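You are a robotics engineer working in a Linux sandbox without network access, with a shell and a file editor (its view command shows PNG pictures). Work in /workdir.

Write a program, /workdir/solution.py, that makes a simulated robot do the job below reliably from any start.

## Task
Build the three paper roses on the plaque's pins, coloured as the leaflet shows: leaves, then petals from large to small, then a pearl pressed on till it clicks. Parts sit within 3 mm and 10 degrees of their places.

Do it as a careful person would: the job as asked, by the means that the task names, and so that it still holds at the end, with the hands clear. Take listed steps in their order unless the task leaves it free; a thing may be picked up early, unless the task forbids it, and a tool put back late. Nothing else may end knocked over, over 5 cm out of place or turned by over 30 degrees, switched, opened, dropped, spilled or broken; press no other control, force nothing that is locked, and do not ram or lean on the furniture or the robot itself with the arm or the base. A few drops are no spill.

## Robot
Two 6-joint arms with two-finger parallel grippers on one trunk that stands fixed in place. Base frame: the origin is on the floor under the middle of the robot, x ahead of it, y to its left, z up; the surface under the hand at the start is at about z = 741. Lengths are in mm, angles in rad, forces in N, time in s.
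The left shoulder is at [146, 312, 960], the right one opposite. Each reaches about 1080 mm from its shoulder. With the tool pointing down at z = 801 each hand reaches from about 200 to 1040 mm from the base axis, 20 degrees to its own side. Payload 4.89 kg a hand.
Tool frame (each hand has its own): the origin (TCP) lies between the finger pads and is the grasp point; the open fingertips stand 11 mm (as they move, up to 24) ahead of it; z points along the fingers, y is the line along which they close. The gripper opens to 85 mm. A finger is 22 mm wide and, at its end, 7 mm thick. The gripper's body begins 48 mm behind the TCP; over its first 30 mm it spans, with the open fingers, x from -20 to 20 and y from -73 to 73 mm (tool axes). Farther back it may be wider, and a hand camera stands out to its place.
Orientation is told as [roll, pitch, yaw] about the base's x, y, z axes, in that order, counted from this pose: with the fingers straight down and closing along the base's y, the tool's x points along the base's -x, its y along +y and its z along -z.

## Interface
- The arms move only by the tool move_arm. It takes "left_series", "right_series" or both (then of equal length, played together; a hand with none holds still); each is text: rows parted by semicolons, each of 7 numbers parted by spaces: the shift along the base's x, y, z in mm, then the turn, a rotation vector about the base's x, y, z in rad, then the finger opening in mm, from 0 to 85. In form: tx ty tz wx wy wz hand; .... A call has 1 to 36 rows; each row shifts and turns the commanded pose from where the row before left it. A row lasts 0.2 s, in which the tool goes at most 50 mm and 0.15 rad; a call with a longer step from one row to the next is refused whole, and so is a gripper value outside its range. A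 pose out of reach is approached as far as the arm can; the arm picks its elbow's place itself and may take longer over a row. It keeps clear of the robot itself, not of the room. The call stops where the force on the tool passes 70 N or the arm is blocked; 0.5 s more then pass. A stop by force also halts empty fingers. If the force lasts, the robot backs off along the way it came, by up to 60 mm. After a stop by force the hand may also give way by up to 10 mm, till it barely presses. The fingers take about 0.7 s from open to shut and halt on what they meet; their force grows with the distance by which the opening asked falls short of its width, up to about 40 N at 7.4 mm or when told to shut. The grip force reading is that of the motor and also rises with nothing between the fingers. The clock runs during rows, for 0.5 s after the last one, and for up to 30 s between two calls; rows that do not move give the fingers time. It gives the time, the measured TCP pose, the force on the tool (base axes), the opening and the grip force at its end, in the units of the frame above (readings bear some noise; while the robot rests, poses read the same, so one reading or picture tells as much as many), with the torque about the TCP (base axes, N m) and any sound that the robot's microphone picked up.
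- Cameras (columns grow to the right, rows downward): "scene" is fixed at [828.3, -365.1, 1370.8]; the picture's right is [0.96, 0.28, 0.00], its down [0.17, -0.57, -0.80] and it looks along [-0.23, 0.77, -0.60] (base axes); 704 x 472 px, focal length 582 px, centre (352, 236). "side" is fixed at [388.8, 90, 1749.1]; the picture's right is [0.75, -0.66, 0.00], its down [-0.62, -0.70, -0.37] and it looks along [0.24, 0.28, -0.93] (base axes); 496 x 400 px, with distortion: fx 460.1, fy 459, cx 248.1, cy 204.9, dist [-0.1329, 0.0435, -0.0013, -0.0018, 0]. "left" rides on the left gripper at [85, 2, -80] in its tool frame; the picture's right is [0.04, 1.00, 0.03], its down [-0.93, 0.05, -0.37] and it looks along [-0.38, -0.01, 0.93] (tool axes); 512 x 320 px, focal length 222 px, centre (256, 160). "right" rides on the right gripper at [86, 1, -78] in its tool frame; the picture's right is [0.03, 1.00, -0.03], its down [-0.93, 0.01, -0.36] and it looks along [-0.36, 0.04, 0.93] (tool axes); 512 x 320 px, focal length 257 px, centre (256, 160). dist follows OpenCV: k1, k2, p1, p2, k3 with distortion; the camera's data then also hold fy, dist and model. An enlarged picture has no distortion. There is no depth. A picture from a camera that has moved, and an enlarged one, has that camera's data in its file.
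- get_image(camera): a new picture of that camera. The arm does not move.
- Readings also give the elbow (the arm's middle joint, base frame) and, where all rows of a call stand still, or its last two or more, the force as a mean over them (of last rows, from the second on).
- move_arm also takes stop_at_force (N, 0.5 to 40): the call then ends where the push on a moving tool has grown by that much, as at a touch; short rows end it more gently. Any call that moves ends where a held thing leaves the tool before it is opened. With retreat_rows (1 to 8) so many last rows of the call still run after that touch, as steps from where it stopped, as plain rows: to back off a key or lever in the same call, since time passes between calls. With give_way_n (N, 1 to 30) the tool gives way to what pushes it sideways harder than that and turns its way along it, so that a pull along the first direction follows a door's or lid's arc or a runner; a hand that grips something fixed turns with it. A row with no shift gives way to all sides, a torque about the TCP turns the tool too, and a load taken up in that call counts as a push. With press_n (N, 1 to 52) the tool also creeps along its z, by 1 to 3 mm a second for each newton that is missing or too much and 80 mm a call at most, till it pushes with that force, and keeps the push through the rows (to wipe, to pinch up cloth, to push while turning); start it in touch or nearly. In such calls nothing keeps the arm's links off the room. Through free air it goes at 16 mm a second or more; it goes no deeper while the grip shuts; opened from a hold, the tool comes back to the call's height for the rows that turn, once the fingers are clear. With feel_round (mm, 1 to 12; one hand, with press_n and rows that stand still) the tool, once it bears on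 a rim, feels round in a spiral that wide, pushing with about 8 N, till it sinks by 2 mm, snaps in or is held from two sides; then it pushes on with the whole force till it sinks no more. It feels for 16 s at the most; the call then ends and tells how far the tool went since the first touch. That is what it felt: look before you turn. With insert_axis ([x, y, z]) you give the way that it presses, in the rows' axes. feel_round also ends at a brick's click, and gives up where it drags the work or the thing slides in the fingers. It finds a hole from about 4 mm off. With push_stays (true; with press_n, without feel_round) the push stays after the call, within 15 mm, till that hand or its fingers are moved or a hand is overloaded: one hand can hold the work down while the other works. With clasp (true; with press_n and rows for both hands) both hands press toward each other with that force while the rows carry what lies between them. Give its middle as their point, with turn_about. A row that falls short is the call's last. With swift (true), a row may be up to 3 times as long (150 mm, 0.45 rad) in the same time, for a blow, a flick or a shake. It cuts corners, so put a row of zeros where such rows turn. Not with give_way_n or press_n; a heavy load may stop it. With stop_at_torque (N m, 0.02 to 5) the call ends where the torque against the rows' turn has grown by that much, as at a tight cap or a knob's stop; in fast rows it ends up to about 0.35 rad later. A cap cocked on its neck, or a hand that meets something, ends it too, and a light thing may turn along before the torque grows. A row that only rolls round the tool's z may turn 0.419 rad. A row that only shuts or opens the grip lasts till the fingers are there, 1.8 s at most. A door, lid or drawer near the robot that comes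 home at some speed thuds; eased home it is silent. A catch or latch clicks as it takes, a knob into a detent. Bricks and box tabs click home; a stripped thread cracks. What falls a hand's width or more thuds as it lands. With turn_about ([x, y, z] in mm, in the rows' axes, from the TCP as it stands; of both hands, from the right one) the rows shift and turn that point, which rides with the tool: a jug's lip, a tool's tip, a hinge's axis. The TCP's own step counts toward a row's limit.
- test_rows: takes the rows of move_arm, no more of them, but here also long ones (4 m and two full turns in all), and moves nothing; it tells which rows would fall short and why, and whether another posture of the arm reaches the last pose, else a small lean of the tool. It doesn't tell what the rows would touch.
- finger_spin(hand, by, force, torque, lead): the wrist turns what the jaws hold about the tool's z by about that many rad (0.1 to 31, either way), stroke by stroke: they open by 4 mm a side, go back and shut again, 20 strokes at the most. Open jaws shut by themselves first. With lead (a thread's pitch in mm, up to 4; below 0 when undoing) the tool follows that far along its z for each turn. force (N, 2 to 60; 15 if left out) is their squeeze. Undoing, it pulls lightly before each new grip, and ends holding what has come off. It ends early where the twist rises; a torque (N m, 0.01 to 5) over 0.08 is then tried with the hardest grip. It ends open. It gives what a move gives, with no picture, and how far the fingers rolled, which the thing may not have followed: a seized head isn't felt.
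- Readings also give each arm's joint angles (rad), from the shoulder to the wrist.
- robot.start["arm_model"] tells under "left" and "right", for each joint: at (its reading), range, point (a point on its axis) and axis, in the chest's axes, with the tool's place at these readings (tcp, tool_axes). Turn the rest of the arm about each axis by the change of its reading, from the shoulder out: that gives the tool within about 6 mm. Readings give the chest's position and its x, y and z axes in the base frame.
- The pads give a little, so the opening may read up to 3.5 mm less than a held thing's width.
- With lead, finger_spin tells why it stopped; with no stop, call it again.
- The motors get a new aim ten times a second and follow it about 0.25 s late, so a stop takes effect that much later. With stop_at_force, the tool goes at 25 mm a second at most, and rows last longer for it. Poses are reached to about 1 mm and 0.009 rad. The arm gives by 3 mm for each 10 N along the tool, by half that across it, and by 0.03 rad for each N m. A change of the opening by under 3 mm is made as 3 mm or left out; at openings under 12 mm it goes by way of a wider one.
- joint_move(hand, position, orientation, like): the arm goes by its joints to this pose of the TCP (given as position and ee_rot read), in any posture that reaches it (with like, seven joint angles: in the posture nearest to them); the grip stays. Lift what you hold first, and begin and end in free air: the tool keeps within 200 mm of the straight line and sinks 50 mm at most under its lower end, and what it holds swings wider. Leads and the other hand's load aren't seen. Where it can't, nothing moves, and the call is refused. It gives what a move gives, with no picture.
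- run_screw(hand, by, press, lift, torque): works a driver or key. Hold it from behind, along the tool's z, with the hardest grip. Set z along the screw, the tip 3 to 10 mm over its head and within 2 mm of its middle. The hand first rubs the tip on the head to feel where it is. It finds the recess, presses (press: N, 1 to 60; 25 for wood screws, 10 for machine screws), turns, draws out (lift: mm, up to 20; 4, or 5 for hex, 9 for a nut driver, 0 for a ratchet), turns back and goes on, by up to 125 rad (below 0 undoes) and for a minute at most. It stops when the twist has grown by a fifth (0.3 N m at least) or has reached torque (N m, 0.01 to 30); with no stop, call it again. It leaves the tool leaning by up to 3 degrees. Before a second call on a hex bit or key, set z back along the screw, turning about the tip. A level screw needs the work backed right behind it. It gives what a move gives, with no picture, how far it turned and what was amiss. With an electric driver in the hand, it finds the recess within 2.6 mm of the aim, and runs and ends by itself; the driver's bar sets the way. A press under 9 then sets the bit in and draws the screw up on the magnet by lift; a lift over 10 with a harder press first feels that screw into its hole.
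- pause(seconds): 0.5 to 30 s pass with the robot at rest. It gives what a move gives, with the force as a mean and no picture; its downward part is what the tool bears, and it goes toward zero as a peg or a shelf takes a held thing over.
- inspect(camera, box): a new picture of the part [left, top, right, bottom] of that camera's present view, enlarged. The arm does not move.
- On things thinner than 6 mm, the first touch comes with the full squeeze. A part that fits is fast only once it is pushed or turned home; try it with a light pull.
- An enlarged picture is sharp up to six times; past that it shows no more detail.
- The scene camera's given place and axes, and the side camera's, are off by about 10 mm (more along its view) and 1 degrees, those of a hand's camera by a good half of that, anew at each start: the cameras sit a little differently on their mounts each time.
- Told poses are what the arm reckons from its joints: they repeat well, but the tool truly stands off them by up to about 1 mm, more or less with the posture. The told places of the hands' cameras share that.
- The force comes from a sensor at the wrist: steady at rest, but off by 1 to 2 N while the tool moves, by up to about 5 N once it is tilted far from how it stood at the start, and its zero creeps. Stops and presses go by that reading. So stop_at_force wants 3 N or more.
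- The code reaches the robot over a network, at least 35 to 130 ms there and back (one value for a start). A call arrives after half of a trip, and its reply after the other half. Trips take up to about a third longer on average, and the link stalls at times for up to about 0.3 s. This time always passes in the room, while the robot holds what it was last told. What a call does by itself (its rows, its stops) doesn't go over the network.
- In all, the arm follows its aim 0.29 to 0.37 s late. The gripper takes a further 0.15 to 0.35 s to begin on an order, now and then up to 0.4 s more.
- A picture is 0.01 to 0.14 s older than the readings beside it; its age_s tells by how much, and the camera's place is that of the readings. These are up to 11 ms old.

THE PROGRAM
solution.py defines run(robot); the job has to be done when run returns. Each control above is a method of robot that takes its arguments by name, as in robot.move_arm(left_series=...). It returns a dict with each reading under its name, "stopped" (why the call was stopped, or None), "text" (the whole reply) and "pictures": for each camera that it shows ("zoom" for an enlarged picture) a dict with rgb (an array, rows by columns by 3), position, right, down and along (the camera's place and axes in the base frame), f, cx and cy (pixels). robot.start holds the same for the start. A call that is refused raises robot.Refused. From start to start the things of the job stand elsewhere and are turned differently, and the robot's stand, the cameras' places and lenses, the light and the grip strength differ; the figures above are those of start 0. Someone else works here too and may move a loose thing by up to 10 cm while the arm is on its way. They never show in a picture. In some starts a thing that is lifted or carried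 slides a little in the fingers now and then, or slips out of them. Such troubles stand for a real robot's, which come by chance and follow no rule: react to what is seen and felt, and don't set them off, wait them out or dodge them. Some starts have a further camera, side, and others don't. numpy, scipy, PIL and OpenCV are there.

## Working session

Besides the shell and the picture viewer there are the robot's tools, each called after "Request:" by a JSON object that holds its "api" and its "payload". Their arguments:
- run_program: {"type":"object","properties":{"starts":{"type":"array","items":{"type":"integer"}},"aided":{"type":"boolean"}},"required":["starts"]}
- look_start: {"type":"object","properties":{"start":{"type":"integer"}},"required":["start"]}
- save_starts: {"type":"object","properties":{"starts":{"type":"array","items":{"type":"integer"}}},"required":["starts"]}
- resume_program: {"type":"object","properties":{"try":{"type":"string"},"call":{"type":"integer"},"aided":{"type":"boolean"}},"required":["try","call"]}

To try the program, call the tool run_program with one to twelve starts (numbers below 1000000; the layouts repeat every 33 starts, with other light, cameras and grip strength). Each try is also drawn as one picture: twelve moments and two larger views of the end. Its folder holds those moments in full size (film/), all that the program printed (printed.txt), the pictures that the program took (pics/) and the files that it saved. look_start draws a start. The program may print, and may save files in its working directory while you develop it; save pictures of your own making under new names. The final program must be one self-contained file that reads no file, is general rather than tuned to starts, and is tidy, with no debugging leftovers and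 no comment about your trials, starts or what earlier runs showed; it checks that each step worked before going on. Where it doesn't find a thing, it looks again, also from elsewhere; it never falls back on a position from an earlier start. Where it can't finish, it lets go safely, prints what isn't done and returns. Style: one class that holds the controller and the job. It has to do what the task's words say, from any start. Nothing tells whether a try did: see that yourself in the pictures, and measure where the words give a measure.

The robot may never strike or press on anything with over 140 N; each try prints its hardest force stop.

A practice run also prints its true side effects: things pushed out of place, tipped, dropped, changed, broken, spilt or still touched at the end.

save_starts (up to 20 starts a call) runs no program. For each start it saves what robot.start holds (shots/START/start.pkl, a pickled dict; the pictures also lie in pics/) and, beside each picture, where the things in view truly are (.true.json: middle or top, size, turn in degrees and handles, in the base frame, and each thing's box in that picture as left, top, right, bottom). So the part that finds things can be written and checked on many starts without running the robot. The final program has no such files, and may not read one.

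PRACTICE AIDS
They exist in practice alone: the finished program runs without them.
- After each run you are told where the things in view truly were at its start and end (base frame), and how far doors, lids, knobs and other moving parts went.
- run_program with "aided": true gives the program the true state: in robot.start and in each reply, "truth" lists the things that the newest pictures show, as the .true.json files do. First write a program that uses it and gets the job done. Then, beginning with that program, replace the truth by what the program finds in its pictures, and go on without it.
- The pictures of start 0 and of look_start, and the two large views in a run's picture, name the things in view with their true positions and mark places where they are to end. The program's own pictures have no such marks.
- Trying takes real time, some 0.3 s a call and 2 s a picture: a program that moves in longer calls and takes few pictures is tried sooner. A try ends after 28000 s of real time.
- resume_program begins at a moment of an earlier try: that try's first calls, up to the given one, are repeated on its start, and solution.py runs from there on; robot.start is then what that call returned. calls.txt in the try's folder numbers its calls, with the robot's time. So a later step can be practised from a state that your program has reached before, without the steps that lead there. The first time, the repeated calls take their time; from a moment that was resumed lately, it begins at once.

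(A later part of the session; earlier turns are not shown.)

```bash
cd /workdir && cat src/c_motion.py src/d_pictures.py
```

```text
    # ------------------------------------------------------------------ motion

    @staticmethod
    def tool_of(reading):
        return (np.array(reading["left_position"], float),
                Rotation.from_euler("xyz", reading["left_ee_rot"]).as_matrix() @ TOOL_DOWN)

    @property
    def position(self):
        return self.tool_of(self.reading)[0]

    @property
    def axes(self):
        return self.tool_of(self.reading)[1]

    def resync(self):
        """Take the measured pose as the commanded one."""
        joints = self.reading["left_joint angles"]
        wound = 180 + np.degrees(joints[6] - joints[0])
        heading = wound + self.wrap(self.bearing(self.axes[:, 1]) + 90 - wound)
        lean = np.degrees(np.arctan2(self.axes[2, 0], -self.axes[2, 2]))
        self.pose = np.array([*self.position, heading, lean])
        self.aimed_axes = self.axes

    def follow(self, corners, step=45.0, rest=0, **options):
        """Run through poses; returns why the arm stopped early, or None."""
        poses = list(self.in_steps([self.pose, *corners], step)[1:]) + [corners[-1]] * rest
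        while poses:
            rows = []
            for pose in poses[:36]:
                axes = self.frame(pose[3], pose[4])
                turn = Rotation.from_matrix(axes @ self.aimed_axes.T).as_rotvec()
                turn /= max(1, np.linalg.norm(turn) / 0.148)
                rows.append(" ".join(f"{v:.6f}" for v in (*(pose - self.pose)[:3], *turn, self.opening)))
                self.pose = pose
                self.aimed_axes = Rotation.from_rotvec(turn).as_matrix() @ self.aimed_axes
            poses = poses[36:]
            self.reading = self.robot.move_arm(left_series=";".join(rows), **options)
            self.heard += self.reading["text"]
            if self.reading["stopped"]:
                self.resync()
                return self.reading["stopped"]
        return None

    def set_fingers(self, opening):
        self.opening = float(opening)
        self.follow([self.pose], rest=2)
        return self.reading["left_opening"]

    def travel(self, goal, load=None, step=45.0):
        """Go to a pose by a free way."""
        for _ in range(4):
            stop = self.follow(self.route(goal, self.gap(), load)[1:], step, rest=1)
            if load is not None:
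                self.check_grip()
            if not stop and np.linalg.norm(self.position - goal[:3]) < 6:
                return
            if not stop:
                self.resync()
            elif "held thing" not in stop:
                break
        raise Trouble(stop or "the arm did not arrive")

    def gap(self):
        return max(self.opening, self.reading["left_opening"])

    def check_grip(self):
        if self.reading["left_opening"] < self.least_gap:
            raise Trouble("the part is not in the fingers")

    def where(self, tool_point):
        return self.position + self.axes @ tool_point

    def settle(self, tool_point, place, tolerance):
        """Bring a point of the tool closely to a place; slight turns shift the joints' coarse steps."""
        turn = self.pose[3:]
        for attempt in range(10):
            error = place - self.where(tool_point)
            if np.linalg.norm(error * [1, 1, 0.4]) < tolerance * (1 + attempt / 10):
                return
            error *= 1 if np.linalg.norm(error) > 1 else 0.7
            self.follow([np.r_[self.pose[:3] + error, turn + self.random.uniform(-0.3, 0.3, 2)]], 12, rest=1)

    def lower(self, tool_point, height, force=3.5, step=2.0):
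        """Sink until a point of the tool is at a height; tells whether a touch came first."""
        for _ in range(3):
            way = height - self.where(tool_point)[2]
            stop = self.follow([self.raised(self.pose, way)], step, stop_at_force=force) if way < 0 else None
            if not stop or "held thing" not in stop:
                return bool(stop)
        return False

    def rise(self, height, step=15.0):
        goal = self.raised(self.pose, height)
        if self.follow([goal], step):
            self.follow([goal], step)

    def park_right_arm(self):
        shift = PARKED_RIGHT - self.reading["right_position"]
        count = int(np.linalg.norm(shift) / 45) + 1
        row = "{:.3f} {:.3f} {:.3f} 0 0 0 85".format(*shift / count)
        self.reading = self.robot.move_arm(right_series=";".join([row] * count))

    # ------------------------------------------------------------------ pictures

    def as_view(self, picture, reading=None):
        """A picture with its camera's data; with the hand's reading, these are calibrated."""
        view = {"rgb": np.asarray(picture["rgb"], np.float32), "edges": {}, "f": float(picture["f"]),
                "place": np.array(picture["position"], float),
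                "axes": np.array([picture["right"], picture["down"], picture["along"]], float).T,
                "centre": np.array([picture["cx"], picture["cy"]]) - 0.5}
        return view if reading is None else self.corrected(view, reading)

    def corrected(self, view, reading):
        _, axes = self.tool_of(reading)
        return {**view, "place": view["place"] + axes @ self.mount_shift,
                "axes": axes @ self.mount_turn @ axes.T @ view["axes"]}

    def in_tool_frame(self, view, reading):
        position, axes = self.tool_of(reading)
        return {**view, "place": (view["place"] - position) @ axes, "axes": axes.T @ view["axes"]}

    def lens(self):
        """The hand's camera in the tool frame."""
        return {**self.mount, "place": self.mount["place"] + self.mount_shift,
                "axes": self.mount_turn @ self.mount["axes"]}

    def look(self, camera="left"):
        picture = self.robot.get_image(camera=camera)["pictures"][camera]
        return self.as_view(picture, self.reading if camera == "left" else None)

    def enlarge(self, centre, radius):
        """An enlarged picture, from the hand, of a ball in the room."""
        lens = self.lens()
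        local = (centre - self.position) @ self.axes
        size = np.array(lens["rgb"].shape[1::-1])
        depth = max(20.0, (local - lens["place"]) @ lens["axes"][:, 2])
        box = np.round(size * np.clip(2 * radius * lens["f"] / depth / size[1], 1 / 6, 1))
        corner = np.clip(np.round(self.project(lens, local) - box / 2), 0, size - box)
        reply = self.robot.inspect(camera="left", box=[int(v) for v in (*corner, *(corner + box))])
        return reply["pictures"]["zoom"]

    def zoom(self, centre, radius):
        return self.as_view(self.enlarge(centre, radius), self.reading)

    def go_to_see(self, target, distance, off_axis=14.0, slant=0.0, heading=None):
        """Bring the camera over a target, which then shows off_axis degrees from the tool's z."""
        heading = self.pose[3] if heading is None else heading
        angle = np.radians(off_axis)
        point = self.lens()["place"] + distance * np.array([-np.sin(angle), 0, np.cos(angle)])
        poses = np.array([self.pose_with(point, target, turn, off_axis + slant + extra)
                          for turn in HEADINGS for extra in range(-30, 41, 5)])
        cost = abs(poses[:, 4] - off_axis - slant) + abs(poses[:, 3] - heading) / 10
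        cost[self.clearance(poses, self.opening) < 10] = np.inf
        if np.isinf(cost.min()):
            raise Trouble("no pose from which to look")
        self.travel(poses[cost.argmin()])

    @staticmethod
    def project(view, points):
        local = (points - view["place"]) @ view["axes"]
        return view["centre"] + view["f"] * local[..., :2] / np.maximum(local[..., 2:], 1e-3)

    @staticmethod
    def ray(view, pixels):
        flat = (np.asarray(pixels, float) - view["centre"]) / view["f"]
        return np.concatenate([flat, np.ones_like(flat[..., :1])], -1) @ view["axes"].T

    def on_level(self, view, pixels, height):
        ray = self.ray(view, pixels)
        return view["place"] + ray * (height - view["place"][2]) / ray[..., 2:]

    def sample(self, view, points):
        """Colours seen at a 2-D array of points, and which of the points are in the picture."""
        pixels = self.project(view, points).astype(np.float32)
        limit = np.array(view["rgb"].shape[1::-1]) - 1
        colours = cv2.remap(view["rgb"], pixels, None, cv2.INTER_LINEAR, borderMode=cv2.BORDER_REPLICATE)
        return colours, np.all((pixels >= 0) & (pixels <= limit), -1)

    @staticmethod
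    def grid(centre, half, step, across=(1.0, 0, 0), down=(0, -1.0, 0)):
        """A square array of points in a plane."""
        ticks = np.arange(-round(half / step), round(half / step) + 1) * step
        return centre + ticks[None, :, None] * np.array(across) + ticks[:, None, None] * np.array(down)

    @staticmethod
    def edges(rgb, blur):
        """Complex picture: about 1 in size on sharp edges, its angle twice that of their normal."""
        smooth = cv2.GaussianBlur(np.sqrt(rgb + 6), (0, 0), blur)
        slope = np.gradient(smooth, axis=1) + 1j * np.gradient(smooth, axis=0)
        power = (abs(slope) ** 2).sum(2)
        floor = 2 * np.median(power) + (0.04 / blur) ** 2
        return (slope ** 2).sum(2) / (cv2.GaussianBlur(power, (0, 0), 2.5 * blur) + floor) / 3

    @staticmethod
    def outline_scores(edges, lines):
        """How well polylines (pixels from their anchor) lie on edges, with the anchor at each pixel."""
        points = np.concatenate(lines)
        tangent = np.concatenate([np.gradient(line, axis=0) for line in lines]) @ [1, 1j]
        weight = -(tangent / abs(tangent)) ** 2 / len(points)
        half = int(abs(points).max()) + 2
        kernel = np.zeros((2 * half + 1, 2 * half + 1), np.complex64)
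        for corner in ((0, 0), (0, 1), (1, 0), (1, 1)):
            cell = np.floor(points).astype(int) + corner
            np.add.at(kernel, (cell[:, 1] + half, cell[:, 0] + half),
                      weight * np.prod(1 - abs(points - cell), 1))
        return sum(cv2.filter2D(part(edges).astype(np.float32), -1, part(kernel),
                                borderType=cv2.BORDER_CONSTANT) for part in (np.real, np.imag))

    def match(self, view, anchor, shape, reach, blur=1.0):
        """Slide a shape (polylines, mm from the anchor) over a picture, by at most reach mm.

        Returns the best score and the pixel at which the anchor then lies.
        """
        if blur not in view["edges"]:
            view["edges"][blur] = self.edges(view["rgb"], blur)
        middle = self.project(view, anchor)
        lines = [self.project(view, anchor + line) - middle for line in shape]
        scores = self.outline_scores(view["edges"][blur], lines)
        rows, columns = np.indices(scores.shape)
        limit = reach * view["f"] / ((anchor - view["place"]) @ view["axes"][:, 2])
        allowed = np.where(np.hypot(columns - middle[0], rows - middle[1]) <= limit, scores, -1)
        row, column = np.unravel_index(allowed.argmax(), scores.shape)
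        around = cv2.getRectSubPix(scores, (3, 3), (float(column), float(row)))
        finer = [(a - c) / min(2 * (a - 2 * b + c), -1e-6) for a, b, c in (around[1], around[:, 1])]
        return allowed[row, column], np.array([column, row]) + np.clip(finer, -0.5, 0.5)

    def circle(self, radius, height=0.0):
        return radius * self.level(np.linspace(0, 360, 72, endpoint=False)) + height * UP
```

```bash
cd /workdir && cat src/e_calib.py src/e_room.py
```

```text
    # ------------------------------------------------------------------ calibration

    def sight_fingers(self, shots, reach):
        """Where the corners of the finger pads show: (view in the tool frame, corner, pixel)."""
        sightings = []
        for picture, reading, side in shots:
            view = self.in_tool_frame(self.as_view(picture, reading), reading)
            opening = reading["left_opening"]
            corner = np.array([9.1, side * opening / 2, self.finger_tip(opening)])
            knots = np.array([[2, side * 6.8, -5], [0, side * 6.8, 0], [0, 0, 0], [-18, 0, 0]])
            shape = [np.linspace(a, b, 22)[2:-2] for a, b in zip(knots, knots[1:])]
            score, pixel = self.match(view, corner, shape, reach, 1.0 + reach / 12)
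            if score > 0.4:
                sightings.append((self.as_view(picture), reading, corner, pixel))
        return sightings

    def pin_shape(self, view, tip, length=20.0):
        away = tip - view["place"]
        side = PIN_RADIUS * self.level(self.bearing(away) + 90)
        count = int(min(5 * length * np.hypot(*away[:2]) / -away[2], 30))
        shape = [self.circle(PIN_RADIUS, -2.5), self.circle(0.72)[::3]]
        if count > 3:
            shape += [np.linspace(edge - 2.5 * UP, edge - length * UP, count) for edge in (side, -side)]
        return [self.scale * line for line in shape]

    def adjust(self, fingers, pins):
        """Fit the hand camera's mount, and the tips of the pins, to all sightings."""
        def misfit(values):
            self.mount_shift = values[:3]
            self.mount_turn = Rotation.from_rotvec(values[3:6]).as_matrix()
            self.pins = values[6:].reshape(-1, 3)
            errors = [values[:3] / 10, values[3:6] / 0.01, (values - guess)[6:] / 100]
            for raw, reading, what, pixel in fingers + pins:
                position, axes = self.tool_of(reading)
                view = self.corrected(raw, reading)
                point = self.pins[what] if np.isscalar(what) else position + axes @ what
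                size = np.linalg.norm(point - view["place"]) / view["f"]
                errors.append((self.project(view, point) - pixel) * size / 0.25)
            return np.concatenate(errors)

        guess = np.r_[self.mount_shift, Rotation.from_matrix(self.mount_turn).as_rotvec(), self.pins.ravel()]
        return np.median(abs(misfit(least_squares(misfit, guess, loss="soft_l1").x)[len(guess):]))

    def calibrate_on_fingers(self):
        shots = []
        for opening in (70, 30):
            self.set_fingers(opening)
            for side in (-1, 1):
                pad = self.position + self.axes @ [4, side * (opening / 2 + 4), 16]
                shots.append((self.enlarge(pad, 24), self.reading, side))
        for reach in (16, 5):
            fingers = self.sight_fingers(shots, reach)
            if len(fingers) < 3 or self.adjust(fingers, []) > 2:
                raise Trouble("the fingers do not show clearly in the hand's camera")
        return fingers

    def locate_pins(self, fingers):
        """Sight the pins from three sides, which also completes the camera's calibration."""
        middle, direction = self.plaque
        row = middle + np.outer([1, 0, -1], PIN_PITCH * self.level(direction))
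        self.pins = row + (PIN_TOP - PLAQUE_TOP) * UP
        sightings = []
        for heading, slant in ((170, 0), (100, 12), (30, 30)):
            self.go_to_see(self.pins[1], 290, slant=slant, heading=heading)
            for index, tip in enumerate(self.pins):
                picture = self.enlarge(tip, 28)
                view = self.as_view(picture, self.reading)
                if not slant:
                    points = self.grid(tip, 20, 0.5, self.level(direction), self.level(direction - 90))
                    brass = ndimage.gaussian_laplace(self.sample(view, points)[0] @ [-1, -1, 2], 3)
                    tip = points.reshape(-1, 3)[brass.argmax()]
                for reach in (12, 3):
                    score, pixel = self.match(view, tip, self.pin_shape(view, tip), reach)
                    tip = self.on_level(view, pixel, tip[2])
                if score > 0.25:
                    sightings.append((self.as_view(picture), self.reading, index, pixel))
            misfit = self.adjust(fingers, sightings)
        gaps = np.diff(self.pins, axis=0)
        scale = np.linalg.norm(gaps.mean(0)) / PIN_PITCH
        if len(sightings) < 8 or misfit > 1.5 or abs(scale - 1) > 0.1 or np.ptp(gaps, axis=0).max() > 3:
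            raise Trouble("the pins do not show clearly")
        self.scale = scale
        self.pins[:, 2] = self.pins[:, 2].mean()
        self.table = self.pins[0, 2] - PIN_TOP * scale

    # ------------------------------------------------------------------ the room

    def warmth(self, view, points):
        """How much redder than blue the points look, which shadows hardly change."""
        rgb, seen = self.sample(view, points)
        return (rgb[..., 0] - rgb[..., 2]) / (rgb[..., 0] + rgb[..., 2] + 20), seen

    def find_wall(self, views, inside):
        """The wall on the left begins where the warm colour of the table top ends."""
        best = (0.0, None)
        offsets, along = np.arange(10.0, 500, 2), np.arange(-300.0, 460, 8)
        origin = np.array([*inside[:2], self.table])
        for direction in np.arange(45.0, 135, 0.5):
            normal, tangent = self.level(direction), self.level(direction - 90)
            points = origin + offsets[:, None, None] * normal + along[None, :, None] * tangent
            votes = 0
            for view in views:
                warmth, seen = self.warmth(view, points)
                votes += (np.clip((warmth[:-4] - warmth[4:]) / 0.15, -1, 1) * seen[4:] * seen[:-4]).sum(1)
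            votes = ndimage.gaussian_filter1d(votes, 1)
            if votes.max() > best[0]:
                best = (votes.max(), np.array([[*-normal, normal @ origin + offsets[votes.argmax() + 2]]]))
        if best[0] < 12:
            raise Trouble("the table's edge at the wall does not show")
        return best[1]

    def find_plaque(self, view):
        """The plaque is paler than the table on all sides: (score, (middle, direction of its length))."""
        best = (0.06, None)
        long, short = np.round(np.array(PLAQUE_SIZE) / 4).astype(int)
        for direction in range(56, 125, 2):
            points = self.grid(np.array([720.0, 280.0, self.table + PLAQUE_TOP]), 440, 2,
                               self.level(direction), self.level(direction - 90))
            warmth, seen = self.warmth(view, points)
            sides = []
            for axis, half, band in ((0, short, (2 * long - 9, 5)), (1, long, (7, 2 * short - 9))):
                strip = cv2.blur(warmth * seen, band)
                sides += [np.roll(strip, way * (half + min(band) // 2 + 1), axis)
                          - np.roll(strip, way * (half - min(band) // 2 - 1), axis) for way in (-1, 1)]
            scores = (np.prod(np.maximum(sides, 0), 0) * np.maximum(np.min(sides, 0), 0)) ** 0.2 * seen
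            scores *= cv2.blur(self.sample(view, points)[0][..., 2], (2 * long, 2 * short)) > 70
            if scores.max() > best[0]:
                best = (scores.max(), (points.reshape(-1, 3)[scores.argmax()], direction))
        return best

    def raised_points(self, views):
        """Points on sharp edges above the table, by sweeping level planes through near views."""
        def detail(view):
            root = np.sqrt(view["rgb"] + 6)
            return cv2.GaussianBlur(root, (0, 0), 0.6) - cv2.GaussianBlur(root, (0, 0), 2.5)

        first, others = views[0], [{**view, "rgb": detail(view)} for view in views[1:]]
        own = detail(first)
        pixels = np.indices(own.shape[:2])[::-1].transpose(1, 2, 0)
        rays = self.ray(first, pixels)
        rays /= np.maximum(-rays[..., 2:], 0.05)
        drops = 1 / np.linspace(0.9 / (first["place"][2] - self.table), 1 / 130, 90)
        costs = []
        for drop in (*drops, 1e6):
            cost = 0
            for view in others:
                seen, inside = self.sample(view, first["place"] + drop * rays)
                energy = cv2.blur((own ** 2 + seen ** 2).sum(2), (5, 5))
                cost += np.where(inside, cv2.blur(((own - seen) ** 2).sum(2), (5, 5)) / (energy + 1e-3), 1)
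            costs.append(cost.astype(np.float32) / len(others))
        riding, costs = costs[-1], np.array(costs[:-1])
        best = costs.argmin(0).clip(1, len(drops) - 2)
        before, least, after = (np.take_along_axis(costs, best[None] + k, 0)[0] for k in (-1, 0, 1))
        rival = np.where(abs(np.arange(len(drops))[:, None, None] - best) > 5, costs, 9).min(0)
        finer = best + np.clip((before - after) / (2 * (before + after - 2 * least) + 1e-6), -1, 1)
        points = first["place"] + np.interp(finer, np.arange(len(drops)), drops)[..., None] * rays
        strength = np.linalg.norm(own, axis=2)
        hand = ndimage.binary_dilation((riding < 0.15) & (strength > 0.6), iterations=7)
        sure = (least < 0.2) & (rival > 0.12 + 2 * least) & (strength > 0.6) & ~hand
        for view in others:
            sure &= self.sample(view, first["place"] + drops[0] * rays)[1]
        return points[sure & (np.hypot(rays[..., 0], rays[..., 1]) < 2.5)]

    def find_leaflet(self, points):
        """The sloped sheet beyond the plaque: middle of its foot, its axes and its width."""
        middle, direction = self.plaque
        ahead, left = self.level(direction - 90), self.level(direction)
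        offset = points - middle
        sheet = points[(offset @ ahead > 150) & (abs(offset @ left) < 400) & (offset[:, 2] > 15)]
        if len(sheet) < 500:
            raise Trouble("the leaflet does not show")
        planes = [(np.cross(b - a, c - a), a) for a, b, c in self.random.choice(sheet, (200, 3))]
        on = max((abs((sheet - a) @ normal) < 4 * np.linalg.norm(normal) for normal, a in planes), key=np.sum)
        centre = sheet[on].mean(0)
        normal = np.linalg.svd(sheet[on] - centre, full_matrices=False)[2][2]
        normal *= np.sign(normal[2])
        across = self.level(self.bearing(normal) + 90)
        upward = np.cross(normal, across)
        spread = np.sort((sheet[on] - centre) @ across)
        runs = np.split(spread[::20], np.flatnonzero(np.diff(spread[::20]) > 25) + 1)
        first, last = max(runs, key=len)[[0, -1]]
        foot = centre + across * (first + last) / 2 + upward * (self.table - centre[2]) / upward[2]
        return foot, across, upward, last - first

    def map_obstacles(self, points):
        """Wrap the leaflet, and whatever else stands tall on the table, in convex solids."""
        def face(normal, point, margin):
            return [*normal, -normal @ point - margin]

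        foot, across, upward, width = self.leaflet
        back = np.cross(UP, across)
        sheet = np.array([face(np.cross(across, upward), foot, 6),
                          face(across, foot, width / 2 + 10), face(-across, foot, width / 2 + 10)])
        middle, direction = self.plaque
        solids = [sheet, np.array([face(-back, foot, -90)]), np.array([face(self.level(direction), middle, -640)])]
        height = points[:, 2] - self.table
        beside = (points @ sheet[:, :3].T + sheet[:, 3]).max(1) > 20
        tall = points[(height > 30) & beside & (self.plaque_distance(points) > 20)]
        tall = tall[cKDTree(tall).query_ball_point(tall, 8, return_length=True) >= 10]
        cells = ((tall[:, :2] - middle[:2]) // 5 + 200).astype(int).clip(0, 399)
        taken = np.zeros((400, 400), bool)
        taken[tuple(cells.T)] = True
        groups = ndimage.label(ndimage.distance_transform_edt(~taken) < 5.5)[0][tuple(cells.T)]
        for group in np.unique(groups):
            cloud = tall[groups == group]
            if np.sum(cloud[:, 2] > self.table + 50) >= 100:
                skirt = [cloud * [1, 1, 0] + 10 * self.level(turn) + UP * (self.table + rise)
                         for turn in range(0, 360, 60) for rise in (-50, 10)]
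                hull = ConvexHull(np.round(np.vstack([cloud, *skirt]) / 4) * 4)
                solids.append(np.unique(hull.equations.round(4), axis=0) - [0, 0, 0, 3])
        return solids

    def plaque_distance(self, points, with_blocks=False):
        """How far points lie outside the plaque, or also its corner blocks, seen from above."""
        middle, direction = self.plaque
        beyond = abs((points - middle) @ self.level([direction, direction - 90]).T)
        beyond -= self.scale * np.array(PLAQUE_SIZE) / 2
        return np.minimum(beyond.max(-1), abs(beyond + 3).max(-1) - 15 if with_blocks else np.inf)

    def read_leaflet(self, view):
        """Colours of the roses from left to right, from the panel that shows the plaque from above."""
        foot, across, upward, width = self.leaflet
        rgb, seen = self.sample(view, self.grid(foot + upward * width / 3, width / 2 + 10, 0.6, across, -upward))
        paper = cv2.morphologyEx(cv2.blur(rgb, (5, 5)), cv2.MORPH_CLOSE, np.ones((101, 1)))
        tint = (rgb + 3) / (paper + 3)
        for threshold in (0.8, 0.7, 0.88):
            ink = ndimage.binary_fill_holes(ndimage.binary_opening((tint[..., 2] < threshold) & seen, np.ones((5, 5))))
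            for x, y, wide, high, area in cv2.connectedComponentsWithStats(ink.astype(np.uint8))[2][1:]:
                if not (100 < wide < 250 and 2.2 < wide / high < 2.9 and area > 0.85 * wide * high):
                    continue
                panel = tint[y:y + high, x:x + wide]
                rows, columns = np.indices((high, wide))
                ground = np.median(panel.reshape(-1, 3), 0)
                row = np.average(rows, weights=np.linalg.norm(np.minimum(panel - ground, 0), axis=2) ** 2)
                radii = [np.hypot(columns - wide * (0.5 + k * PIN_PITCH / PLAQUE_SIZE[0]), rows - row) / wide
                         for k in (-1, 0, 1)]
                colours = [self.colour_name(np.median(panel[(r > 0.035) & (r < 0.09)], 0)) for r in radii]
                if sorted(colours) == sorted(ROSE_COLOURS):
                    middle, direction = self.plaque
                    pins_far = (self.pins[1] - middle) @ self.level(direction - 90) > 0
                    return colours if pins_far == (row < high / 2) else colours[::-1]
        raise Trouble("the leaflet's view from above cannot be read")

    def near_plaque(self, ahead, left):
        """A point of the table, told from the plaque's middle."""
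        middle, direction = self.plaque
        return np.array([*middle[:2], self.table]) + [ahead, left] @ self.level([direction - 90, direction])

    def stereo_views(self):
        """Pictures from here and from two places close by."""
        views, here = [self.look()], self.pose
        for turns in ((0, 180), (90, 270)):
            poses = np.array([here + np.r_[40 * self.level(turn), 0, 0] for turn in turns])
            self.travel(poses[self.clearance(poses, self.opening).argmax()])
            views.append(self.look())
        return views

    def insist(self, step, times):
        """Repeat a step, which is told the number of the attempt, until it works."""
        for attempt in range(times):
            try:
                return step(attempt)
            except Trouble as trouble:
                if attempt == times - 1:
                    raise
                print(f"again: {trouble}")

    def locate_wall(self, attempt):
        view = self.look(("left", "right", "scene")[attempt])
        self.solids = [self.find_wall([view], self.position)]

    def locate_plaque(self, attempt):
        """Find the plaque from afar, then from above, and calibrate the hand's camera on the way."""
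        self.plaque, self.pins = None, np.zeros((0, 3))
        finds = sorted((self.find_plaque(self.look(camera)) for camera in ("left", "scene")), key=lambda f: -f[0])
        guess = finds[attempt % 2][1]
        target = np.array([550.0 + 80 * attempt, 0, self.table]) if guess is None else guess[0]
        wall = self.solids[0][0]
        if guess is None:
            target -= wall[:3] * (wall @ [*target, 1] - 330)
        self.go_to_see(target, 400, slant=-14, heading=180 - 30 * attempt)
        fingers = self.calibrate_on_fingers()
        self.set_fingers(14)
        self.plaque = self.find_plaque(self.zoom(target, 220))[1]
        if self.plaque is None:
            raise Trouble("the plaque does not show")
        self.locate_pins(fingers)
        view = self.zoom(self.plaque[0], 150)
        middle, _ = self.find_plaque(view)[1] or self.plaque
        direction = self.bearing(self.pins[0] - self.pins[2])
        ahead = self.level(direction - 90)
        middle = self.pins[1] - ahead * np.sign((self.pins[1] - middle) @ ahead) * PIN_OFFSET * self.scale
        self.plaque = (np.array([*middle[:2], self.seat(0)]), direction)
        self.white = self.ring_colour(view, self.plaque[0], (15, 35))

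    def map_room(self, attempt):
        stations = []
        for ahead, left, distance, slant, heading in STATIONS:
            self.go_to_see(self.near_plaque(ahead + 30 * attempt, left), distance, slant=slant, heading=heading)
            stations.append(self.stereo_views())
        points = np.vstack([self.raised_points(views) for views in stations])
        self.leaflet = self.find_leaflet(points)
        wall = self.find_wall([views[0] for views in stations], self.plaque[0])
        self.solids = [wall, *self.map_obstacles(points)]

    def learn_colours(self, attempt):
        foot, across, upward, width = self.leaflet
        sideways, up = ((0.3, 0.17), (0.3, 0.2), (0, 0.2), (-0.3, 0.2), (0.25, 0.5), (-0.25, 0.5))[attempt]
        panel = foot + width * (sideways * across + up * upward)
        self.go_to_see(panel, 380, slant=45 if attempt else 35, heading=20)
        self.colours = self.read_leaflet(self.zoom(panel, 0.2 * width))

    def survey(self):
        self.park_right_arm()
        self.insist(self.locate_wall, 3)
        self.insist(self.locate_plaque, 4)
        self.insist(self.map_room, 2)
        self.search()
        self.insist(self.learn_colours, 6)
```

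```bash
cd /workdir && cat src/f_parts.py
```

```text
    # ------------------------------------------------------------------ finding parts

    @staticmethod
    def colour_name(tint):
        """Name of a colour given as shares of white."""
        hue, saturation, _ = cv2.cvtColor(np.float32([[tint]]), cv2.COLOR_RGB2HSV)[0, 0]
        if saturation < 0.25:
            return "white"
        return min(HUES, key=lambda name: abs((hue - HUES[name] + 180) % 360 - 180))

    def rim_shape(self, kind, spin):
        """Outline of a leaf ring or petal cup, told from the middle of its foot."""
        kind = KINDS[kind]
        angles = np.linspace(0, 360, 120, endpoint=False) + 1.5
        notch = abs(self.wrap(angles * kind.petals)) / 180
        radii = kind.radius - kind.notch * notch ** kind.roundness
        return [self.scale * (radii[:, None] * self.level(angles + spin) + (kind.height - 1) * UP)]

    def pearl_shape(self, eye, foot, axis):
        """Outline, seen from the eye, of a pearl whose dome points along the axis."""
        sides = np.linalg.svd(axis[None])[2][1:]
        ring = self.circle(1)[::2, :2] @ sides
        middle = UP * (PEARL_LENGTH / 2 if abs(axis[2]) > 0.7 else 6.1)
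        body = self.scale * np.vstack([middle + (along - PEARL_LENGTH / 2) * axis + radius * ring
                                       for along, radius in PEARL_PROFILE])
        outline = body[ConvexHull(body @ np.linalg.svd((foot - eye)[None])[2][1:].T).vertices]
        outline = np.vstack([outline, outline[0]])
        way = np.r_[0, np.cumsum(np.linalg.norm(np.diff(outline, axis=0), axis=1))]
        return [np.stack([np.interp(np.linspace(0, way[-1], 80), way, c) for c in outline.T], 1)]

    def lying_axis(self, direction):
        return self.level(direction) * np.cos(np.radians(PEARL_SLOPE)) + UP * np.sin(np.radians(PEARL_SLOPE))

    def ring_colour(self, view, centre, span):
        rings = np.array([centre + self.circle(radius)[::3] for radius in np.linspace(*span, 5)])
        return np.median(self.sample(view, rings)[0].reshape(-1, 3), 0) + 2

    def stands_out(self, view, place, outline, colour):
        """Share of an outline along which the colour is inside it but not outside."""
        outward = self.level(self.bearing(outline))
        rgb, seen = self.sample(view, np.array([place + outline + way * outward for way in (-2.2, 2.5, 5)]))
        shares = (rgb + 2) / (rgb + 2).sum(2, keepdims=True)
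        unlike = np.linalg.norm(shares - colour / colour.sum(), axis=2)
        return np.mean(np.clip((unlike[1:].max(0) - unlike[0] - 0.01) / 0.04, 0, 1) * seen[2])

    def spot(self, view, centre, half, step=0.7):
        """All parts that a picture shows in a square around a centre, at that centre's height."""
        points = self.grid(centre + 9 * UP, half, step)
        rgb, seen = self.sample(view, points)
        edges = self.edges(rgb, 1.3) * ndimage.binary_erosion(seen, iterations=4)
        slant = (centre - view["place"]) / (centre - view["place"])[2]
        found = []
        for name, kind in KINDS.items():
            if name == "pearl":
                axes = [UP, *(self.lying_axis(turn) for turn in range(0, 360, 20))]
                outlines = [self.pearl_shape(view["place"], centre, axis)[0] for axis in axes]
            else:
                spins = np.linspace(0, 360 / kind.petals, int(kind.notch * 1.5) + 1, endpoint=False)
                outlines = [self.rim_shape(name, spin)[0] for spin in spins]
            flat = [(line - (line[:, 2:] - 9) * slant)[:, :2] * [1, -1] / step for line in outlines]
            scores = np.array([self.outline_scores(edges, [line]) for line in flat])
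            best = scores.max(0)
            for row, column in np.argwhere((best == ndimage.maximum_filter(best, 15)) & (best > 0.22)):
                place = points[row, column] - 9 * UP
                colour = self.ring_colour(view, place + 6 * UP, (0.3 * kind.radius, 0.7 * kind.radius))
                outline = outlines[scores[:, row, column].argmax()]
                found.append({"kind": name, "colour": self.colour_name(colour / self.white), "place": place,
                              "score": best[row, column] * self.stands_out(view, place, outline, colour)})
        return [part for part in found if part["score"] > 0.2 and self.plausible(part)]

    def plausible(self, part):
        colours = {"leaf": ["green"], "pearl": ["white"]}.get(part["kind"], ROSE_COLOURS)
        point = np.r_[part["place"] + 9 * UP, 1]
        return (part["colour"] in colours and all((faces @ point).max() > -6 for faces in self.solids)
                and np.linalg.norm((self.pins - part["place"])[:, :2], axis=1).min() > 12)

    @staticmethod
    def apart(one, other):
        """Whether two finds can be different parts."""
        radii = [KINDS[part["kind"]].radius for part in (one, other)]
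        return np.linalg.norm((one["place"] - other["place"])[:2]) > max(radii) + 0.3 * min(radii)

    def scan(self, centre, heading=None):
        """Look at a stretch of the table from above and renew what is known of the parts there."""
        centre = np.array([*centre[:2], self.table])
        self.go_to_see(centre, 360, heading=heading)
        view = self.zoom(centre, 135)
        rings = np.array([part["place"] + self.circle(KINDS[part["kind"]].radius + 12) for part in self.parts])
        shown = self.sample(view, rings)[1].all(1) & (abs(rings - centre).max((1, 2)) < 190) if self.parts else []
        finds = self.spot(view, centre, 190) + [part for part, seen in zip(self.parts, shown) if not seen]
        self.parts = []
        for part in sorted(finds, key=lambda find: -find["score"] * KINDS[find["kind"]].radius ** 0.5):
            if all(self.apart(part, other) for other in self.parts):
                self.parts.append(part)

    def search(self, enough=lambda: False, heading=None):
        """Scan the table all around the plaque."""
        for ahead, left in ((-1, -1), (-1, 0), (-1, 1), (0, 1), (1, 1), (1, 0), (0, 0), (0, -1), (1, -1)):
            if enough():
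                return
            self.scan(self.near_plaque(175 * ahead, 190 * left - 15), heading)

    def hub_shape(self):
        return [self.scale * self.circle(radius, HUB_HEIGHT) for radius in (HOLE_RADIUS, HUB_RADIUS)]

    def fit(self, view, place, shapes, reach, blur=1.5):
        """Which of several shapes lies best near a place: (score, its place, its index)."""
        results = [self.match(view, place, shape, reach, blur) for shape in shapes]
        index = int(np.argmax([score for score, _ in results]))
        return results[index][0], self.on_level(view, results[index][1], place[2]), index

    def fit_ring(self, kind, place, reach):
        """Close look at a leaf ring or cup: (score, middle of its foot, spin)."""
        view = self.zoom(place + 6 * UP, KINDS[kind].radius + reach + 2)
        hub, place, _ = self.fit(view, place, [self.hub_shape()], reach, 1.2)
        spins = np.arange(0, 360 / KINDS[kind].petals, 3 if kind == "leaf" else 15)
        rim, _, index = self.fit(view, place, [self.rim_shape(kind, spin) for spin in spins], 1.5, 3.0)
        return min(hub, rim), place, spins[index]

    def standing_shape(self, view, place):
        cap = self.scale * self.circle(*PEARL_PROFILE[3][::-1])
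        return [cap, *self.pearl_shape(view["place"], place, UP)]

    def fit_pearl(self, place, reach):
        """Close look at a pearl: (score, place, direction of its dome or None where it stands)."""
        view = self.zoom(place + 7 * UP, 14 + reach)
        standing = self.fit(view, place, [self.standing_shape(view, place)], reach, 2.0)
        turns = np.arange(0, 360, 10)
        for finer in (np.arange(-8, 9, 2), 0):
            shapes = [self.pearl_shape(view["place"], place, self.lying_axis(turn)) for turn in turns]
            score, found, index = self.fit(view, place, shapes, reach, 2.0)
            turns = turns[index] + finer
        return (*standing[:2], None) if standing[0] > score else (score, found, float(turns))

    def examine(self, part, reach=10.0):
        """Renew a part's place and turn from close by."""
        if part["kind"] == "pearl":
            score, place, turn = self.fit_pearl(part["place"], reach)
        else:
            score, place, turn = self.fit_ring(part["kind"], part["place"], reach)
        if score < (0.36 if part["kind"] == "pearl" else 0.25):
            raise Trouble(f"the {part['kind']} part is not where it was seen")
        part.update(place=place, turn=turn)
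```

```bash
cd /workdir && cat src/g_handling.py src/h_job.py; cat dev/rec.py dev/trace.py dev/ld.py dev/ed.py dev/build.py
```

```text
    # ------------------------------------------------------------------ gripping

    def held_foot(self, grip, lean):
        """Middle of a part's foot in the tool frame, when it is gripped with this lean."""
        angle, side = np.radians(abs(lean)), 1 if lean >= 0 else -1
        ahead = grip.ahead
        if ahead is None:
            rise, slope = grip.contact * self.scale - grip.clear, max(np.tan(angle), 1e-6)
            ahead = (min(rise / slope, 22 / np.cos(angle) - rise * slope) - rise * slope) / 2
        corner = np.array([-11.0 * side, 0, self.finger_tip(grip.width * self.scale)])
        return corner + np.array([side * ahead, 0, -grip.clear]) @ self.frame(0, lean)

    def best_pose(self, poses, cost, opening, posts, lifts=(0, 30, 60)):
        """Of several poses the one with the best mix of room and cost; it is also free from above."""
        poses = np.array(poses)
        room = np.min([self.clearance(self.raised(poses, lift), opening, posts=posts) for lift in lifts], 0)
        cost = np.where(room > 0, cost - 4 * np.sqrt(room.clip(0, 16)), np.inf)
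        if np.isinf(cost.min()):
            raise Trouble("no room for the hand")
        return poses[cost.argmin()]

    def choose_grip(self, part, grip, headings=HEADINGS, dislike=0.0):
        poses = np.array([self.pose_with(self.held_foot(grip, lean), part["place"], heading, lean)
                          for lean in grip.leans for heading in headings])
        cost = abs(poses[:, 3] - 60) / 40 + abs(poses[:, 4] - grip.leans[0]) / 3
        cost += np.tile(np.zeros(len(headings)) + dislike, len(grip.leans))
        return self.best_pose(poses, cost, grip.width * self.scale + grip.spare, self.posts(part))

    def load_shape(self, kind, foot, lean):
        """Points around a held part, as balls of the tool frame."""
        ring = self.circle(KINDS[kind].width * self.scale / 2, 4)[::6]
        points = foot + np.vstack([ring, ring * [0.5, 0.5, 0], [0, 0, 0]]) @ self.frame(0, lean)
        return np.c_[points, np.zeros(len(points))]

    def pick(self, part, grip, pose):
        """Take a part and lift it. Returns the middle of its foot in the tool frame."""
        foot, width = self.held_foot(grip, pose[4]), grip.width * self.scale
        turn = part.get("turn")
        self.opening = max(width + grip.spare, 2.2 * KINDS[part["kind"]].radius + 10)
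        self.travel(self.raised(pose, 32))
        self.examine(part)
        if part["kind"] == "pearl" and ((turn is None) != (part["turn"] is None)
                                        or turn is not None and abs(self.wrap(part["turn"] - turn)) > 15):
            raise Trouble("the pearl has turned")
        place = part["place"]
        self.set_fingers(width + grip.spare)
        self.settle(foot, place + 20 * UP, 0.8)
        touched = self.lower(foot, place[2] + (2.5 if grip.feel else 0), step=4)
        if grip.feel and not touched:
            self.settle(foot, place + 2.5 * UP, 0.35)
            touched = self.lower(foot, place[2] - 4, 3, 0.5)
        if touched:
            if self.where(foot)[2] > place[2] + 2.2:
                raise Trouble("the fingers met something too high")
            self.rise(0.4)
        elif part["kind"] == "pearl":
            self.settle(foot, place, 0.3)
        foot = (place - self.position) @ self.axes * [1, 0, 1]
        self.least_gap = width - grip.squeeze / 2 - 0.5
        self.set_fingers(width - grip.squeeze)
        self.parts = [other for other in self.parts if other is not part]
        self.check_grip()
        self.rise(6, 3)
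        self.rise(self.table + 48 - place[2])
        self.check_grip()
        return foot

    def free_spots(self, near, radius):
        """Places of the bare table around the plaque, the nearest first."""
        spots = np.array([self.near_plaque(ahead, left)
                          for ahead in range(-190, 191, 20) for left in range(-220, 181, 20)])
        posts = self.posts()
        room = (np.linalg.norm(spots[:, None, :2] - posts[:, :2], axis=2) - posts[:, 2]).min(1)
        room = np.minimum(room, self.plaque_distance(spots, with_blocks=True))
        for faces in self.solids:
            room = np.minimum(room, (spots @ faces[:, :3].T + faces[:, 3]).max(1) - 50)
        spots = spots[room > radius]
        return spots[np.argsort(np.linalg.norm((spots - near)[:, :2], axis=1))]

    def put_down(self, kind, grip, foot, lean, headings, dislike=0.0):
        """Set the held part on a free spot, with the fingers at the given lean; returns its record."""
        width = grip.width * self.scale
        corner = np.array([-11.0 if lean >= 0 else 11.0, 0, self.finger_tip(width)])
        spots = self.free_spots(self.near_plaque(-130, -60), KINDS[kind].radius + 28)[:24]
        poses = np.array([self.pose_with(corner, spot, heading, lean) for spot in spots for heading in headings])
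        cost = np.add.outer(np.arange(len(spots)) / 5, abs(np.array(headings) - self.pose[3]) / 30 + dislike)
        pose = self.best_pose(poses, cost.ravel(), width + grip.spare, self.posts())
        self.travel(self.raised(pose, 22), self.load_shape(kind, foot, self.pose[4]), 30)
        if self.lower(corner, self.table + 2.5, step=4) or self.lower(corner, self.table - 4, 3, 0.5):
            self.rise(0.4)
        part = {"kind": kind, "place": np.array([*self.where(foot)[:2], self.table]), "score": 1.0}
        self.set_fingers(width + grip.spare)
        self.rise(35)
        self.parts.append(part)
        return part

    # ------------------------------------------------------------------ pearls

    def look_from_above(self, part):
        self.opening = max(self.opening, 26.0)
        self.go_to_see(part["place"], 200, off_axis=24)
        self.examine(part)

    def stand_pearl(self, part):
        """Stand a lying pearl on its hole; where the hand can't get at it so, first lay it elsewhere."""
        headings = np.array([(part["turn"] + 180) % 360 + lap + extra
                             for lap in (-360, 0, 360) for extra in (0, -5, 5, -10, 10)])
        try:
            pose = self.choose_grip(part, PEARL_TIPPING, headings, abs(self.wrap(headings - part["turn"] - 180)))
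        except Trouble:
            return self.relay_pearl(part)
        middle = self.pick(part, PEARL_TIPPING, pose) + 6.1 * UP @ self.frame(0, pose[4])
        return self.put_down("pearl", PEARL_TIPPING, middle, pose[4] - 90 + PEARL_SLOPE, HEADINGS)

    def relay_pearl(self, part):
        """Lay a pearl on a free spot with its hole pointing where the fingers can well point."""
        headings = np.arange(-20, 420, 5)
        askew = abs(self.wrap(headings - part["turn"], 180))
        pose = self.choose_grip(part, PEARL_CARRYING, headings, np.minimum(askew, 110 - askew) / 2)
        foot = self.pick(part, PEARL_CARRYING, pose)
        hole = self.wrap(part["turn"] + 180 - pose[3])
        if self.reading["left_opening"] < 14 * self.scale:
            hole = 180 * round(hole / 180)
        return self.put_down("pearl", PEARL_CARRYING, foot, pose[4], headings, abs(self.wrap(headings + hole - 75)) / 3)

    def press_pearl(self, pin):
        """Press on the pearl with shut fingers, harder and harder, until it clicks."""
        tip = np.array([0, 0, self.finger_tip(0)])
        top = np.array([*self.pins[pin, :2], self.seat(4) + PEARL_LENGTH * self.scale])
        poses = np.array([self.pose_with(tip, top + 12 * UP, heading, lean)
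                          for heading in HEADINGS for lean in (0, 4, 8, 12)])
        pose = self.best_pose(poses, abs(poses[:, 3] - self.pose[3]) / 40 + 2 * poses[:, 4], 0, self.posts())
        self.set_fingers(0)
        self.travel(pose)
        self.settle(tip, top + 12 * UP, 1.0)
        if not self.lower(tip, top[2] - 3):
            self.rise(30)
            raise Trouble("no pearl is felt on the pin")
        for _ in range(30):
            if "snap" in self.heard or abs(self.reading["left_wrist_force"][2]) > 56:
                break
            if self.follow([self.raised(self.pose, -1.5)], rest=1):
                break
        self.rise(45)
        return "snap" in self.heard

    # ------------------------------------------------------------------ threading

    def sight_pin(self, pin):
        """Renew a pin's place from close by, since the plaque has some play."""
        tip = self.pins[pin]
        view = self.zoom(tip, 14)
        length = min(20, tip[2] - self.seat(self.built[pin]))
        score, found, _ = self.fit(view, tip, [self.pin_shape(view, tip, length)], 2.5, 1.0)
        if score > 0.25:
            self.pins[pin] = found

    def sight_held(self, kind, foot, reach):
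        """Where a held part's foot truly is in the tool frame; None if it does not show upright."""
        place = self.where(foot)
        view = self.zoom(place + 8 * UP, 10 + reach)
        shape = self.standing_shape(view, place)[:1] if kind == "pearl" else self.hub_shape()
        score, place, _ = self.fit(view, place, [shape], reach)
        return (place - self.position) @ self.axes if score > 0.25 else None

    def thread(self, pin, kind, grip, foot):
        """Lower the held part over a pin and let go of it there."""
        layer, lean, width = self.built[pin], self.pose[4], grip.width * self.scale
        seat = np.array([*self.pins[pin, :2], self.seat(layer)])
        posts = self.posts()
        others = posts[np.linalg.norm(posts[:, :2] - seat[:2], axis=1) > 1]
        poses = np.array([self.pose_with(foot, seat + 4 * UP, heading, lean) for heading in HEADINGS])
        behind = np.c_[-(KINDS[kind].radius + 16) * self.level(poses[:, 3]), np.zeros((len(poses), 2))]
        waiting = self.raised(poses + behind, self.pins[pin, 2] + 6 - seat[2])
        load = self.load_shape(kind, foot, lean)
        cost = abs(poses[:, 3] - self.pose[3]) / 40 + 100 * (self.clearance(waiting, width, load) < 3)
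        pose = self.best_pose(poses, cost, width + 8, others)
        self.travel(waiting[list(HEADINGS).index(pose[3])], load, 30)
        self.sight_pin(pin)
        self.heard = ""
        for attempt in range(4):
            tip = self.pins[pin] + np.r_[self.random.normal(size=2), 0] * 0.3 * attempt
            self.settle(foot, tip + 8 * UP, 1.5)
            foot = self.sight_held(kind, foot, 8)
            if foot is None:
                raise Trouble("the part has shifted in the fingers")
            self.settle(foot, tip + 3 * UP, 0.3)
            self.lower(foot, tip[2] - 6, step=1)
            if self.where(foot)[2] < tip[2] - 3.5:
                break
            self.rise(8)
            self.check_grip()
        else:
            raise Trouble("the part does not go over the pin")
        self.lower(foot, seat[2] + 0.5, 4, 3)
        self.set_fingers(width + (8 if kind != "leaf" else 5))
        self.rise(self.pins[pin, 2] + 28 - self.where(foot)[2])

    def is_seated(self, pin, kind, layer):
        """Look, a little from the side, whether the part sits at its height on the pin."""
        seat = np.array([*self.pins[pin, :2], self.seat(layer)])
        self.go_to_see(seat, 210, off_axis=15, slant=20)
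        if kind == "pearl":
            view = self.zoom(seat + 10 * UP, 18)
            return self.fit(view, seat, [self.standing_shape(view, seat)], 2.0, 2.0)[0] > 0.25
        return self.fit_ring(kind, seat, 1.4)[0] > 0.25

    # ------------------------------------------------------------------ the job

    def fetch(self, kind, colour, pin):
        """The best seen loose part of a kind and colour; it is searched for where none is known."""
        def known():
            return [part for part in self.parts if (part["kind"], part["colour"]) == (kind, colour)]

        self.search(known)
        self.search(known, heading=120)
        if not known():
            raise Trouble(f"no {colour} {kind} part is to be seen")
        return min(known(), key=lambda part: np.linalg.norm(part["place"] - self.pins[pin])
                   - 3000 * min(part["score"], 0.4))

    def take_pearl(self, part):
        for _ in range(5):
            self.look_from_above(part)
            if part["turn"] is None:
                return self.pick(part, PEARL_UPRIGHT, self.choose_grip(part, PEARL_UPRIGHT))
            part = self.stand_pearl(part)
            part["colour"] = "white"
        raise Trouble("the pearl does not stand")

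    def add_layer(self, pin, kind):
        colour = {"leaf": "green", "pearl": "white"}.get(kind, self.colours[pin])
        part = self.fetch(kind, colour, pin)
        if kind == "pearl":
            grip, foot = PEARL_UPRIGHT, self.take_pearl(part)
        else:
            grip = LEAF_HUB if kind == "leaf" else CUP_RIM._replace(width=KINDS[kind].width)
            foot = self.pick(part, grip, self.choose_grip(part, grip))
        self.thread(pin, kind, grip, foot)
        layer = self.built[pin]
        self.built[pin] += 1
        if not self.is_seated(pin, kind, layer):
            self.built[pin] = layer
            raise Trouble("the part is not seen on its seat")
        if kind == "pearl" and not self.press_pearl(pin):
            print("no click")

    def recover(self):
        here = self.where(np.array([0, 0, 20.0]))
        self.set_fingers(min(85, self.gap() + 8))
        self.rise(max(0, self.table + 70 - here[2]))
        self.scan(here)

    def build(self):
        self.survey()
        for layer, kind in enumerate(KINDS):
            for pin in range(3):
                for _ in range(4):
                    if self.built[pin] != layer:
                        break
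                    try:
                        self.add_layer(pin, kind)
                    except Trouble as trouble:
                        print(f"rose {pin + 1}, {kind}: {trouble}")
                        self.recover()
        self.rise(60)
        print("built", self.built)


def run(robot):
    RoseBuilder(robot).build()

import pickle as _pk, sys as _sys
class Rec:
    def __init__(s, robot):
        s.r = robot; s.start = robot.start; s.Refused = robot.Refused; s.tag = ''; s.f = open('rec.pkl', 'wb'); s.truth = robot.start.get('truth', []); s.n = 0
        _pk.dump(('start', '', {}, robot.start), s.f)
    def __getattr__(s, name):
        def call(**kw):
            r = getattr(s.r, name)(**kw); s.n += 1
            _pk.dump((name, s.tag, kw, r), s.f); s.f.flush()
            if r.get('truth'): s.truth = r['truth']
            return r
        return call
_log = None
def log(*a):
    global _log
    if _log is None: _log = open('log.txt', 'w')
    print(*[np.round(x, 2) if isinstance(x, (np.ndarray, float)) else x for x in a], file=_log, flush=True)

def _short(x):
    if isinstance(x, dict): return '{%s %s %s %s}' % (x.get('kind'), x.get('colour'), _short(x.get('place')), _short(x.get('turn', ''))) if 'kind' in x else 'view'
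    if isinstance(x, np.ndarray): return '[' + ' '.join('%.1f' % v for v in x.ravel()) + ']' if x.size <= 9 else 'arr'
    if isinstance(x, (float, np.floating)): return '%.2f' % x
    if isinstance(x, Grip): return 'G%.0f/%.0f' % (x.width, x.spare)
    if isinstance(x, (tuple, list)): return '(' + ' '.join(map(_short, x)) + ')' if len(x) < 5 else 'list'
    return str(x)[:60]
def _wrap(name):
    f = getattr(RoseBuilder, name)
    def g(self, *a, **k):
        old = self.robot.tag; self.robot.tag = name
        if name == 'add_layer': log('=====', self.robot.n, *a)
        try:
            r = f(self, *a, **k)
        except Trouble as e:
            log(self.robot.n, name, 'TROUBLE', e); raise
        finally: self.robot.tag = old
        extra = ''
        if name in ('settle', 'lower'): extra = 'err ' + _short(self.where(a[0]) - a[1] if name == 'settle' else self.where(a[0])[2] - a[1]); a = a[1:]
        if name in ('set_fingers', 'pick'): extra = '%.1f %.1fN' % (self.reading['left_opening'], self.reading['left_gripper_force'])
        if name == 'fit': extra = 'd' + _short((r[1] - a[1])[:2]); a = (old, a[3])
        if name == 'scan': extra = len(self.parts)
        if name in ('examine', 'is_seated', 'sight_held') and self.robot.truth:
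            p = a[0]['place'] + [0, 0, 6] if name == 'examine' else np.r_[self.pins[a[0], :2], self.seat(a[2]) + 6] if name == 'is_seated' else self.where(a[1] if r is None else r) + [0, 0, 6]
            t = min((t for t in self.robot.truth if 'plaque' not in t['name']), key=lambda t: np.linalg.norm(t['centre'] - p)); extra = 'TRUE %s %s yaw %s tilt %s' % (t['name'][:5], _short(t['centre'] - p), t['yaw'], t['tilt'])
        if name == 'survey': extra = '\n'.join([str((round(self.table, 1), round(self.scale, 3), self.colours)), *['%s %.2f' % (_short(p), p['score']) for p in self.parts]])
        if name in ('survey', 'add_layer'): _pk.dump({k: v for k, v in self.__dict__.items() if k != 'robot'}, open('state%s.pkl' % ('' if name == 'survey' else self.robot.n), 'wb'))
        log(self.robot.n, name, *map(_short, a), '->', _short(r), extra)
        return r
    setattr(RoseBuilder, name, g)
for _n in 'survey add_layer scan examine fit pick choose_grip put_down thread sight_pin sight_held is_seated press_pearl settle lower set_fingers'.split():
    if hasattr(RoseBuilder, _n): _wrap(_n)
_follow = RoseBuilder.follow
def _f(self, *a, **k):
    r = _follow(self, *a, **k); s = [l for l in self.reading['text'].split('\n') if 'heard' in l]
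    if s or (r and 'as was asked' not in r): log(self.robot.n, '   !!', (r or '')[:100], s, self.reading['left_wrist_force'], self.reading['left_opening'])
    return r
RoseBuilder.follow = _f
def run(robot):
    RoseBuilder(Rec(robot)).build()
import sys,pickle,glob,time,cv2,numpy as np
sys.path.insert(0,'/workdir/dev')
from roses import *
from mont import mont
np.set_printoptions(suppress=True,linewidth=200,precision=2)
class F: pass
def load(d):
    out=[]
    with open(d+'/rec.pkl','rb') as f:
        while True:
            try: out.append(pickle.load(f))
            except EOFError: break
    return out
class Run:
    def __init__(s,d):
        s.d=d; s.rec=load(d); r=F(); r.start=s.rec[0][3]; s.b=RoseBuilder(r); s.pics=[]; rd=r.start; s.T={}
        for i,(name,tag,kw,rep) in enumerate(s.rec):
            if 'left_position' in rep: rd=rep
            for t in rep.get('truth') or []: s.T[(t['name'],tuple(t['centre']))]=t
            if name in('get_image','inspect'): s.pics.append((tag,kw['camera'],list(rep['pictures'].values())[0],rd,rep.get('truth'),i))
    def view(s,p):
        s.b.reading=p[3]; v=s.b.as_view(p[2],p[3] if p[1]=='left' else None); v['rd']=p[3]; v['tag']=p[0]; v['truth']=p[4]; v['n']=p[5]; return v
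    def views(s,pre): return [s.view(p) for p in s.pics if p[0].startswith(pre)]
def bgr(v,txt=None):
    a=v['rgb'] if isinstance(v,dict) else v
    if a.ndim==2: a=np.dstack([a]*3)
    i=np.clip(a[...,::-1],0,255).astype(np.uint8).copy()
    txt=txt or (isinstance(v,dict) and '%d %s'%(v['n'],v['tag']))
    if txt: cv2.putText(i,txt,(3,14),0,0.5,(255,255,0),1)
    return i
def calib18(R):
    b=R.b
    shots=[(p[2],p[3],side) for g in (70,40) for side,p in zip((-1,1),[p for p in R.pics if p[0]=='fing%d'%g][1:])]
    for reach in (16,5): f=b.sight_fingers(shots,reach); m=b.adjust(f,[])
    pl=[t for t in R.T.values() if 'plaque' in t['name']][0]; b.table=pl['foot_top_z'][0]; b.plaque=(np.array([*pl['centre'][:2],b.table+11]),pl['yaw']+180)
    return len(f),m
import re,glob
def find(name):
    for p in sorted(glob.glob('/workdir/src/*.py')):
        s=open(p).read(); m=re.search(r'(    @\w+\n)?    def %s\(.*?\n\n(?=    def |    @|    # ---|\Z|\n)'%name,s,re.S)
        if m: return p,s,m
    raise KeyError(name)
def put(name,text):
    p,s,m=find(name); open(p,'w').write(s[:m.start()]+(text.strip('\n')+'\n\n' if text.strip() else '')+s[m.end():])
def sub(a,b):
    hits=[p for p in sorted(glob.glob('/workdir/src/*.py')) for _ in range(open(p).read().count(a))]
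    assert len(hits)==1,(len(hits),a)
    s=open(hits[0]).read(); open(hits[0],'w').write(s.replace(a,b))
if __name__=='__main__':
    import sys
    for n in sys.argv[1:]: print(find(n)[2].group(0),end='')
import glob,sys
src=''.join(open(f).read() for f in sorted(glob.glob('/workdir/src/*.py')))
open('/workdir/dev/roses.py','w').write(src)
if len(sys.argv)>1:
    tail=''.join('\n'+open(f).read() for f in sys.argv[1:] if f!='final')
    open('/workdir/solution.py','w').write(src.rstrip()+'\n'+tail)
```

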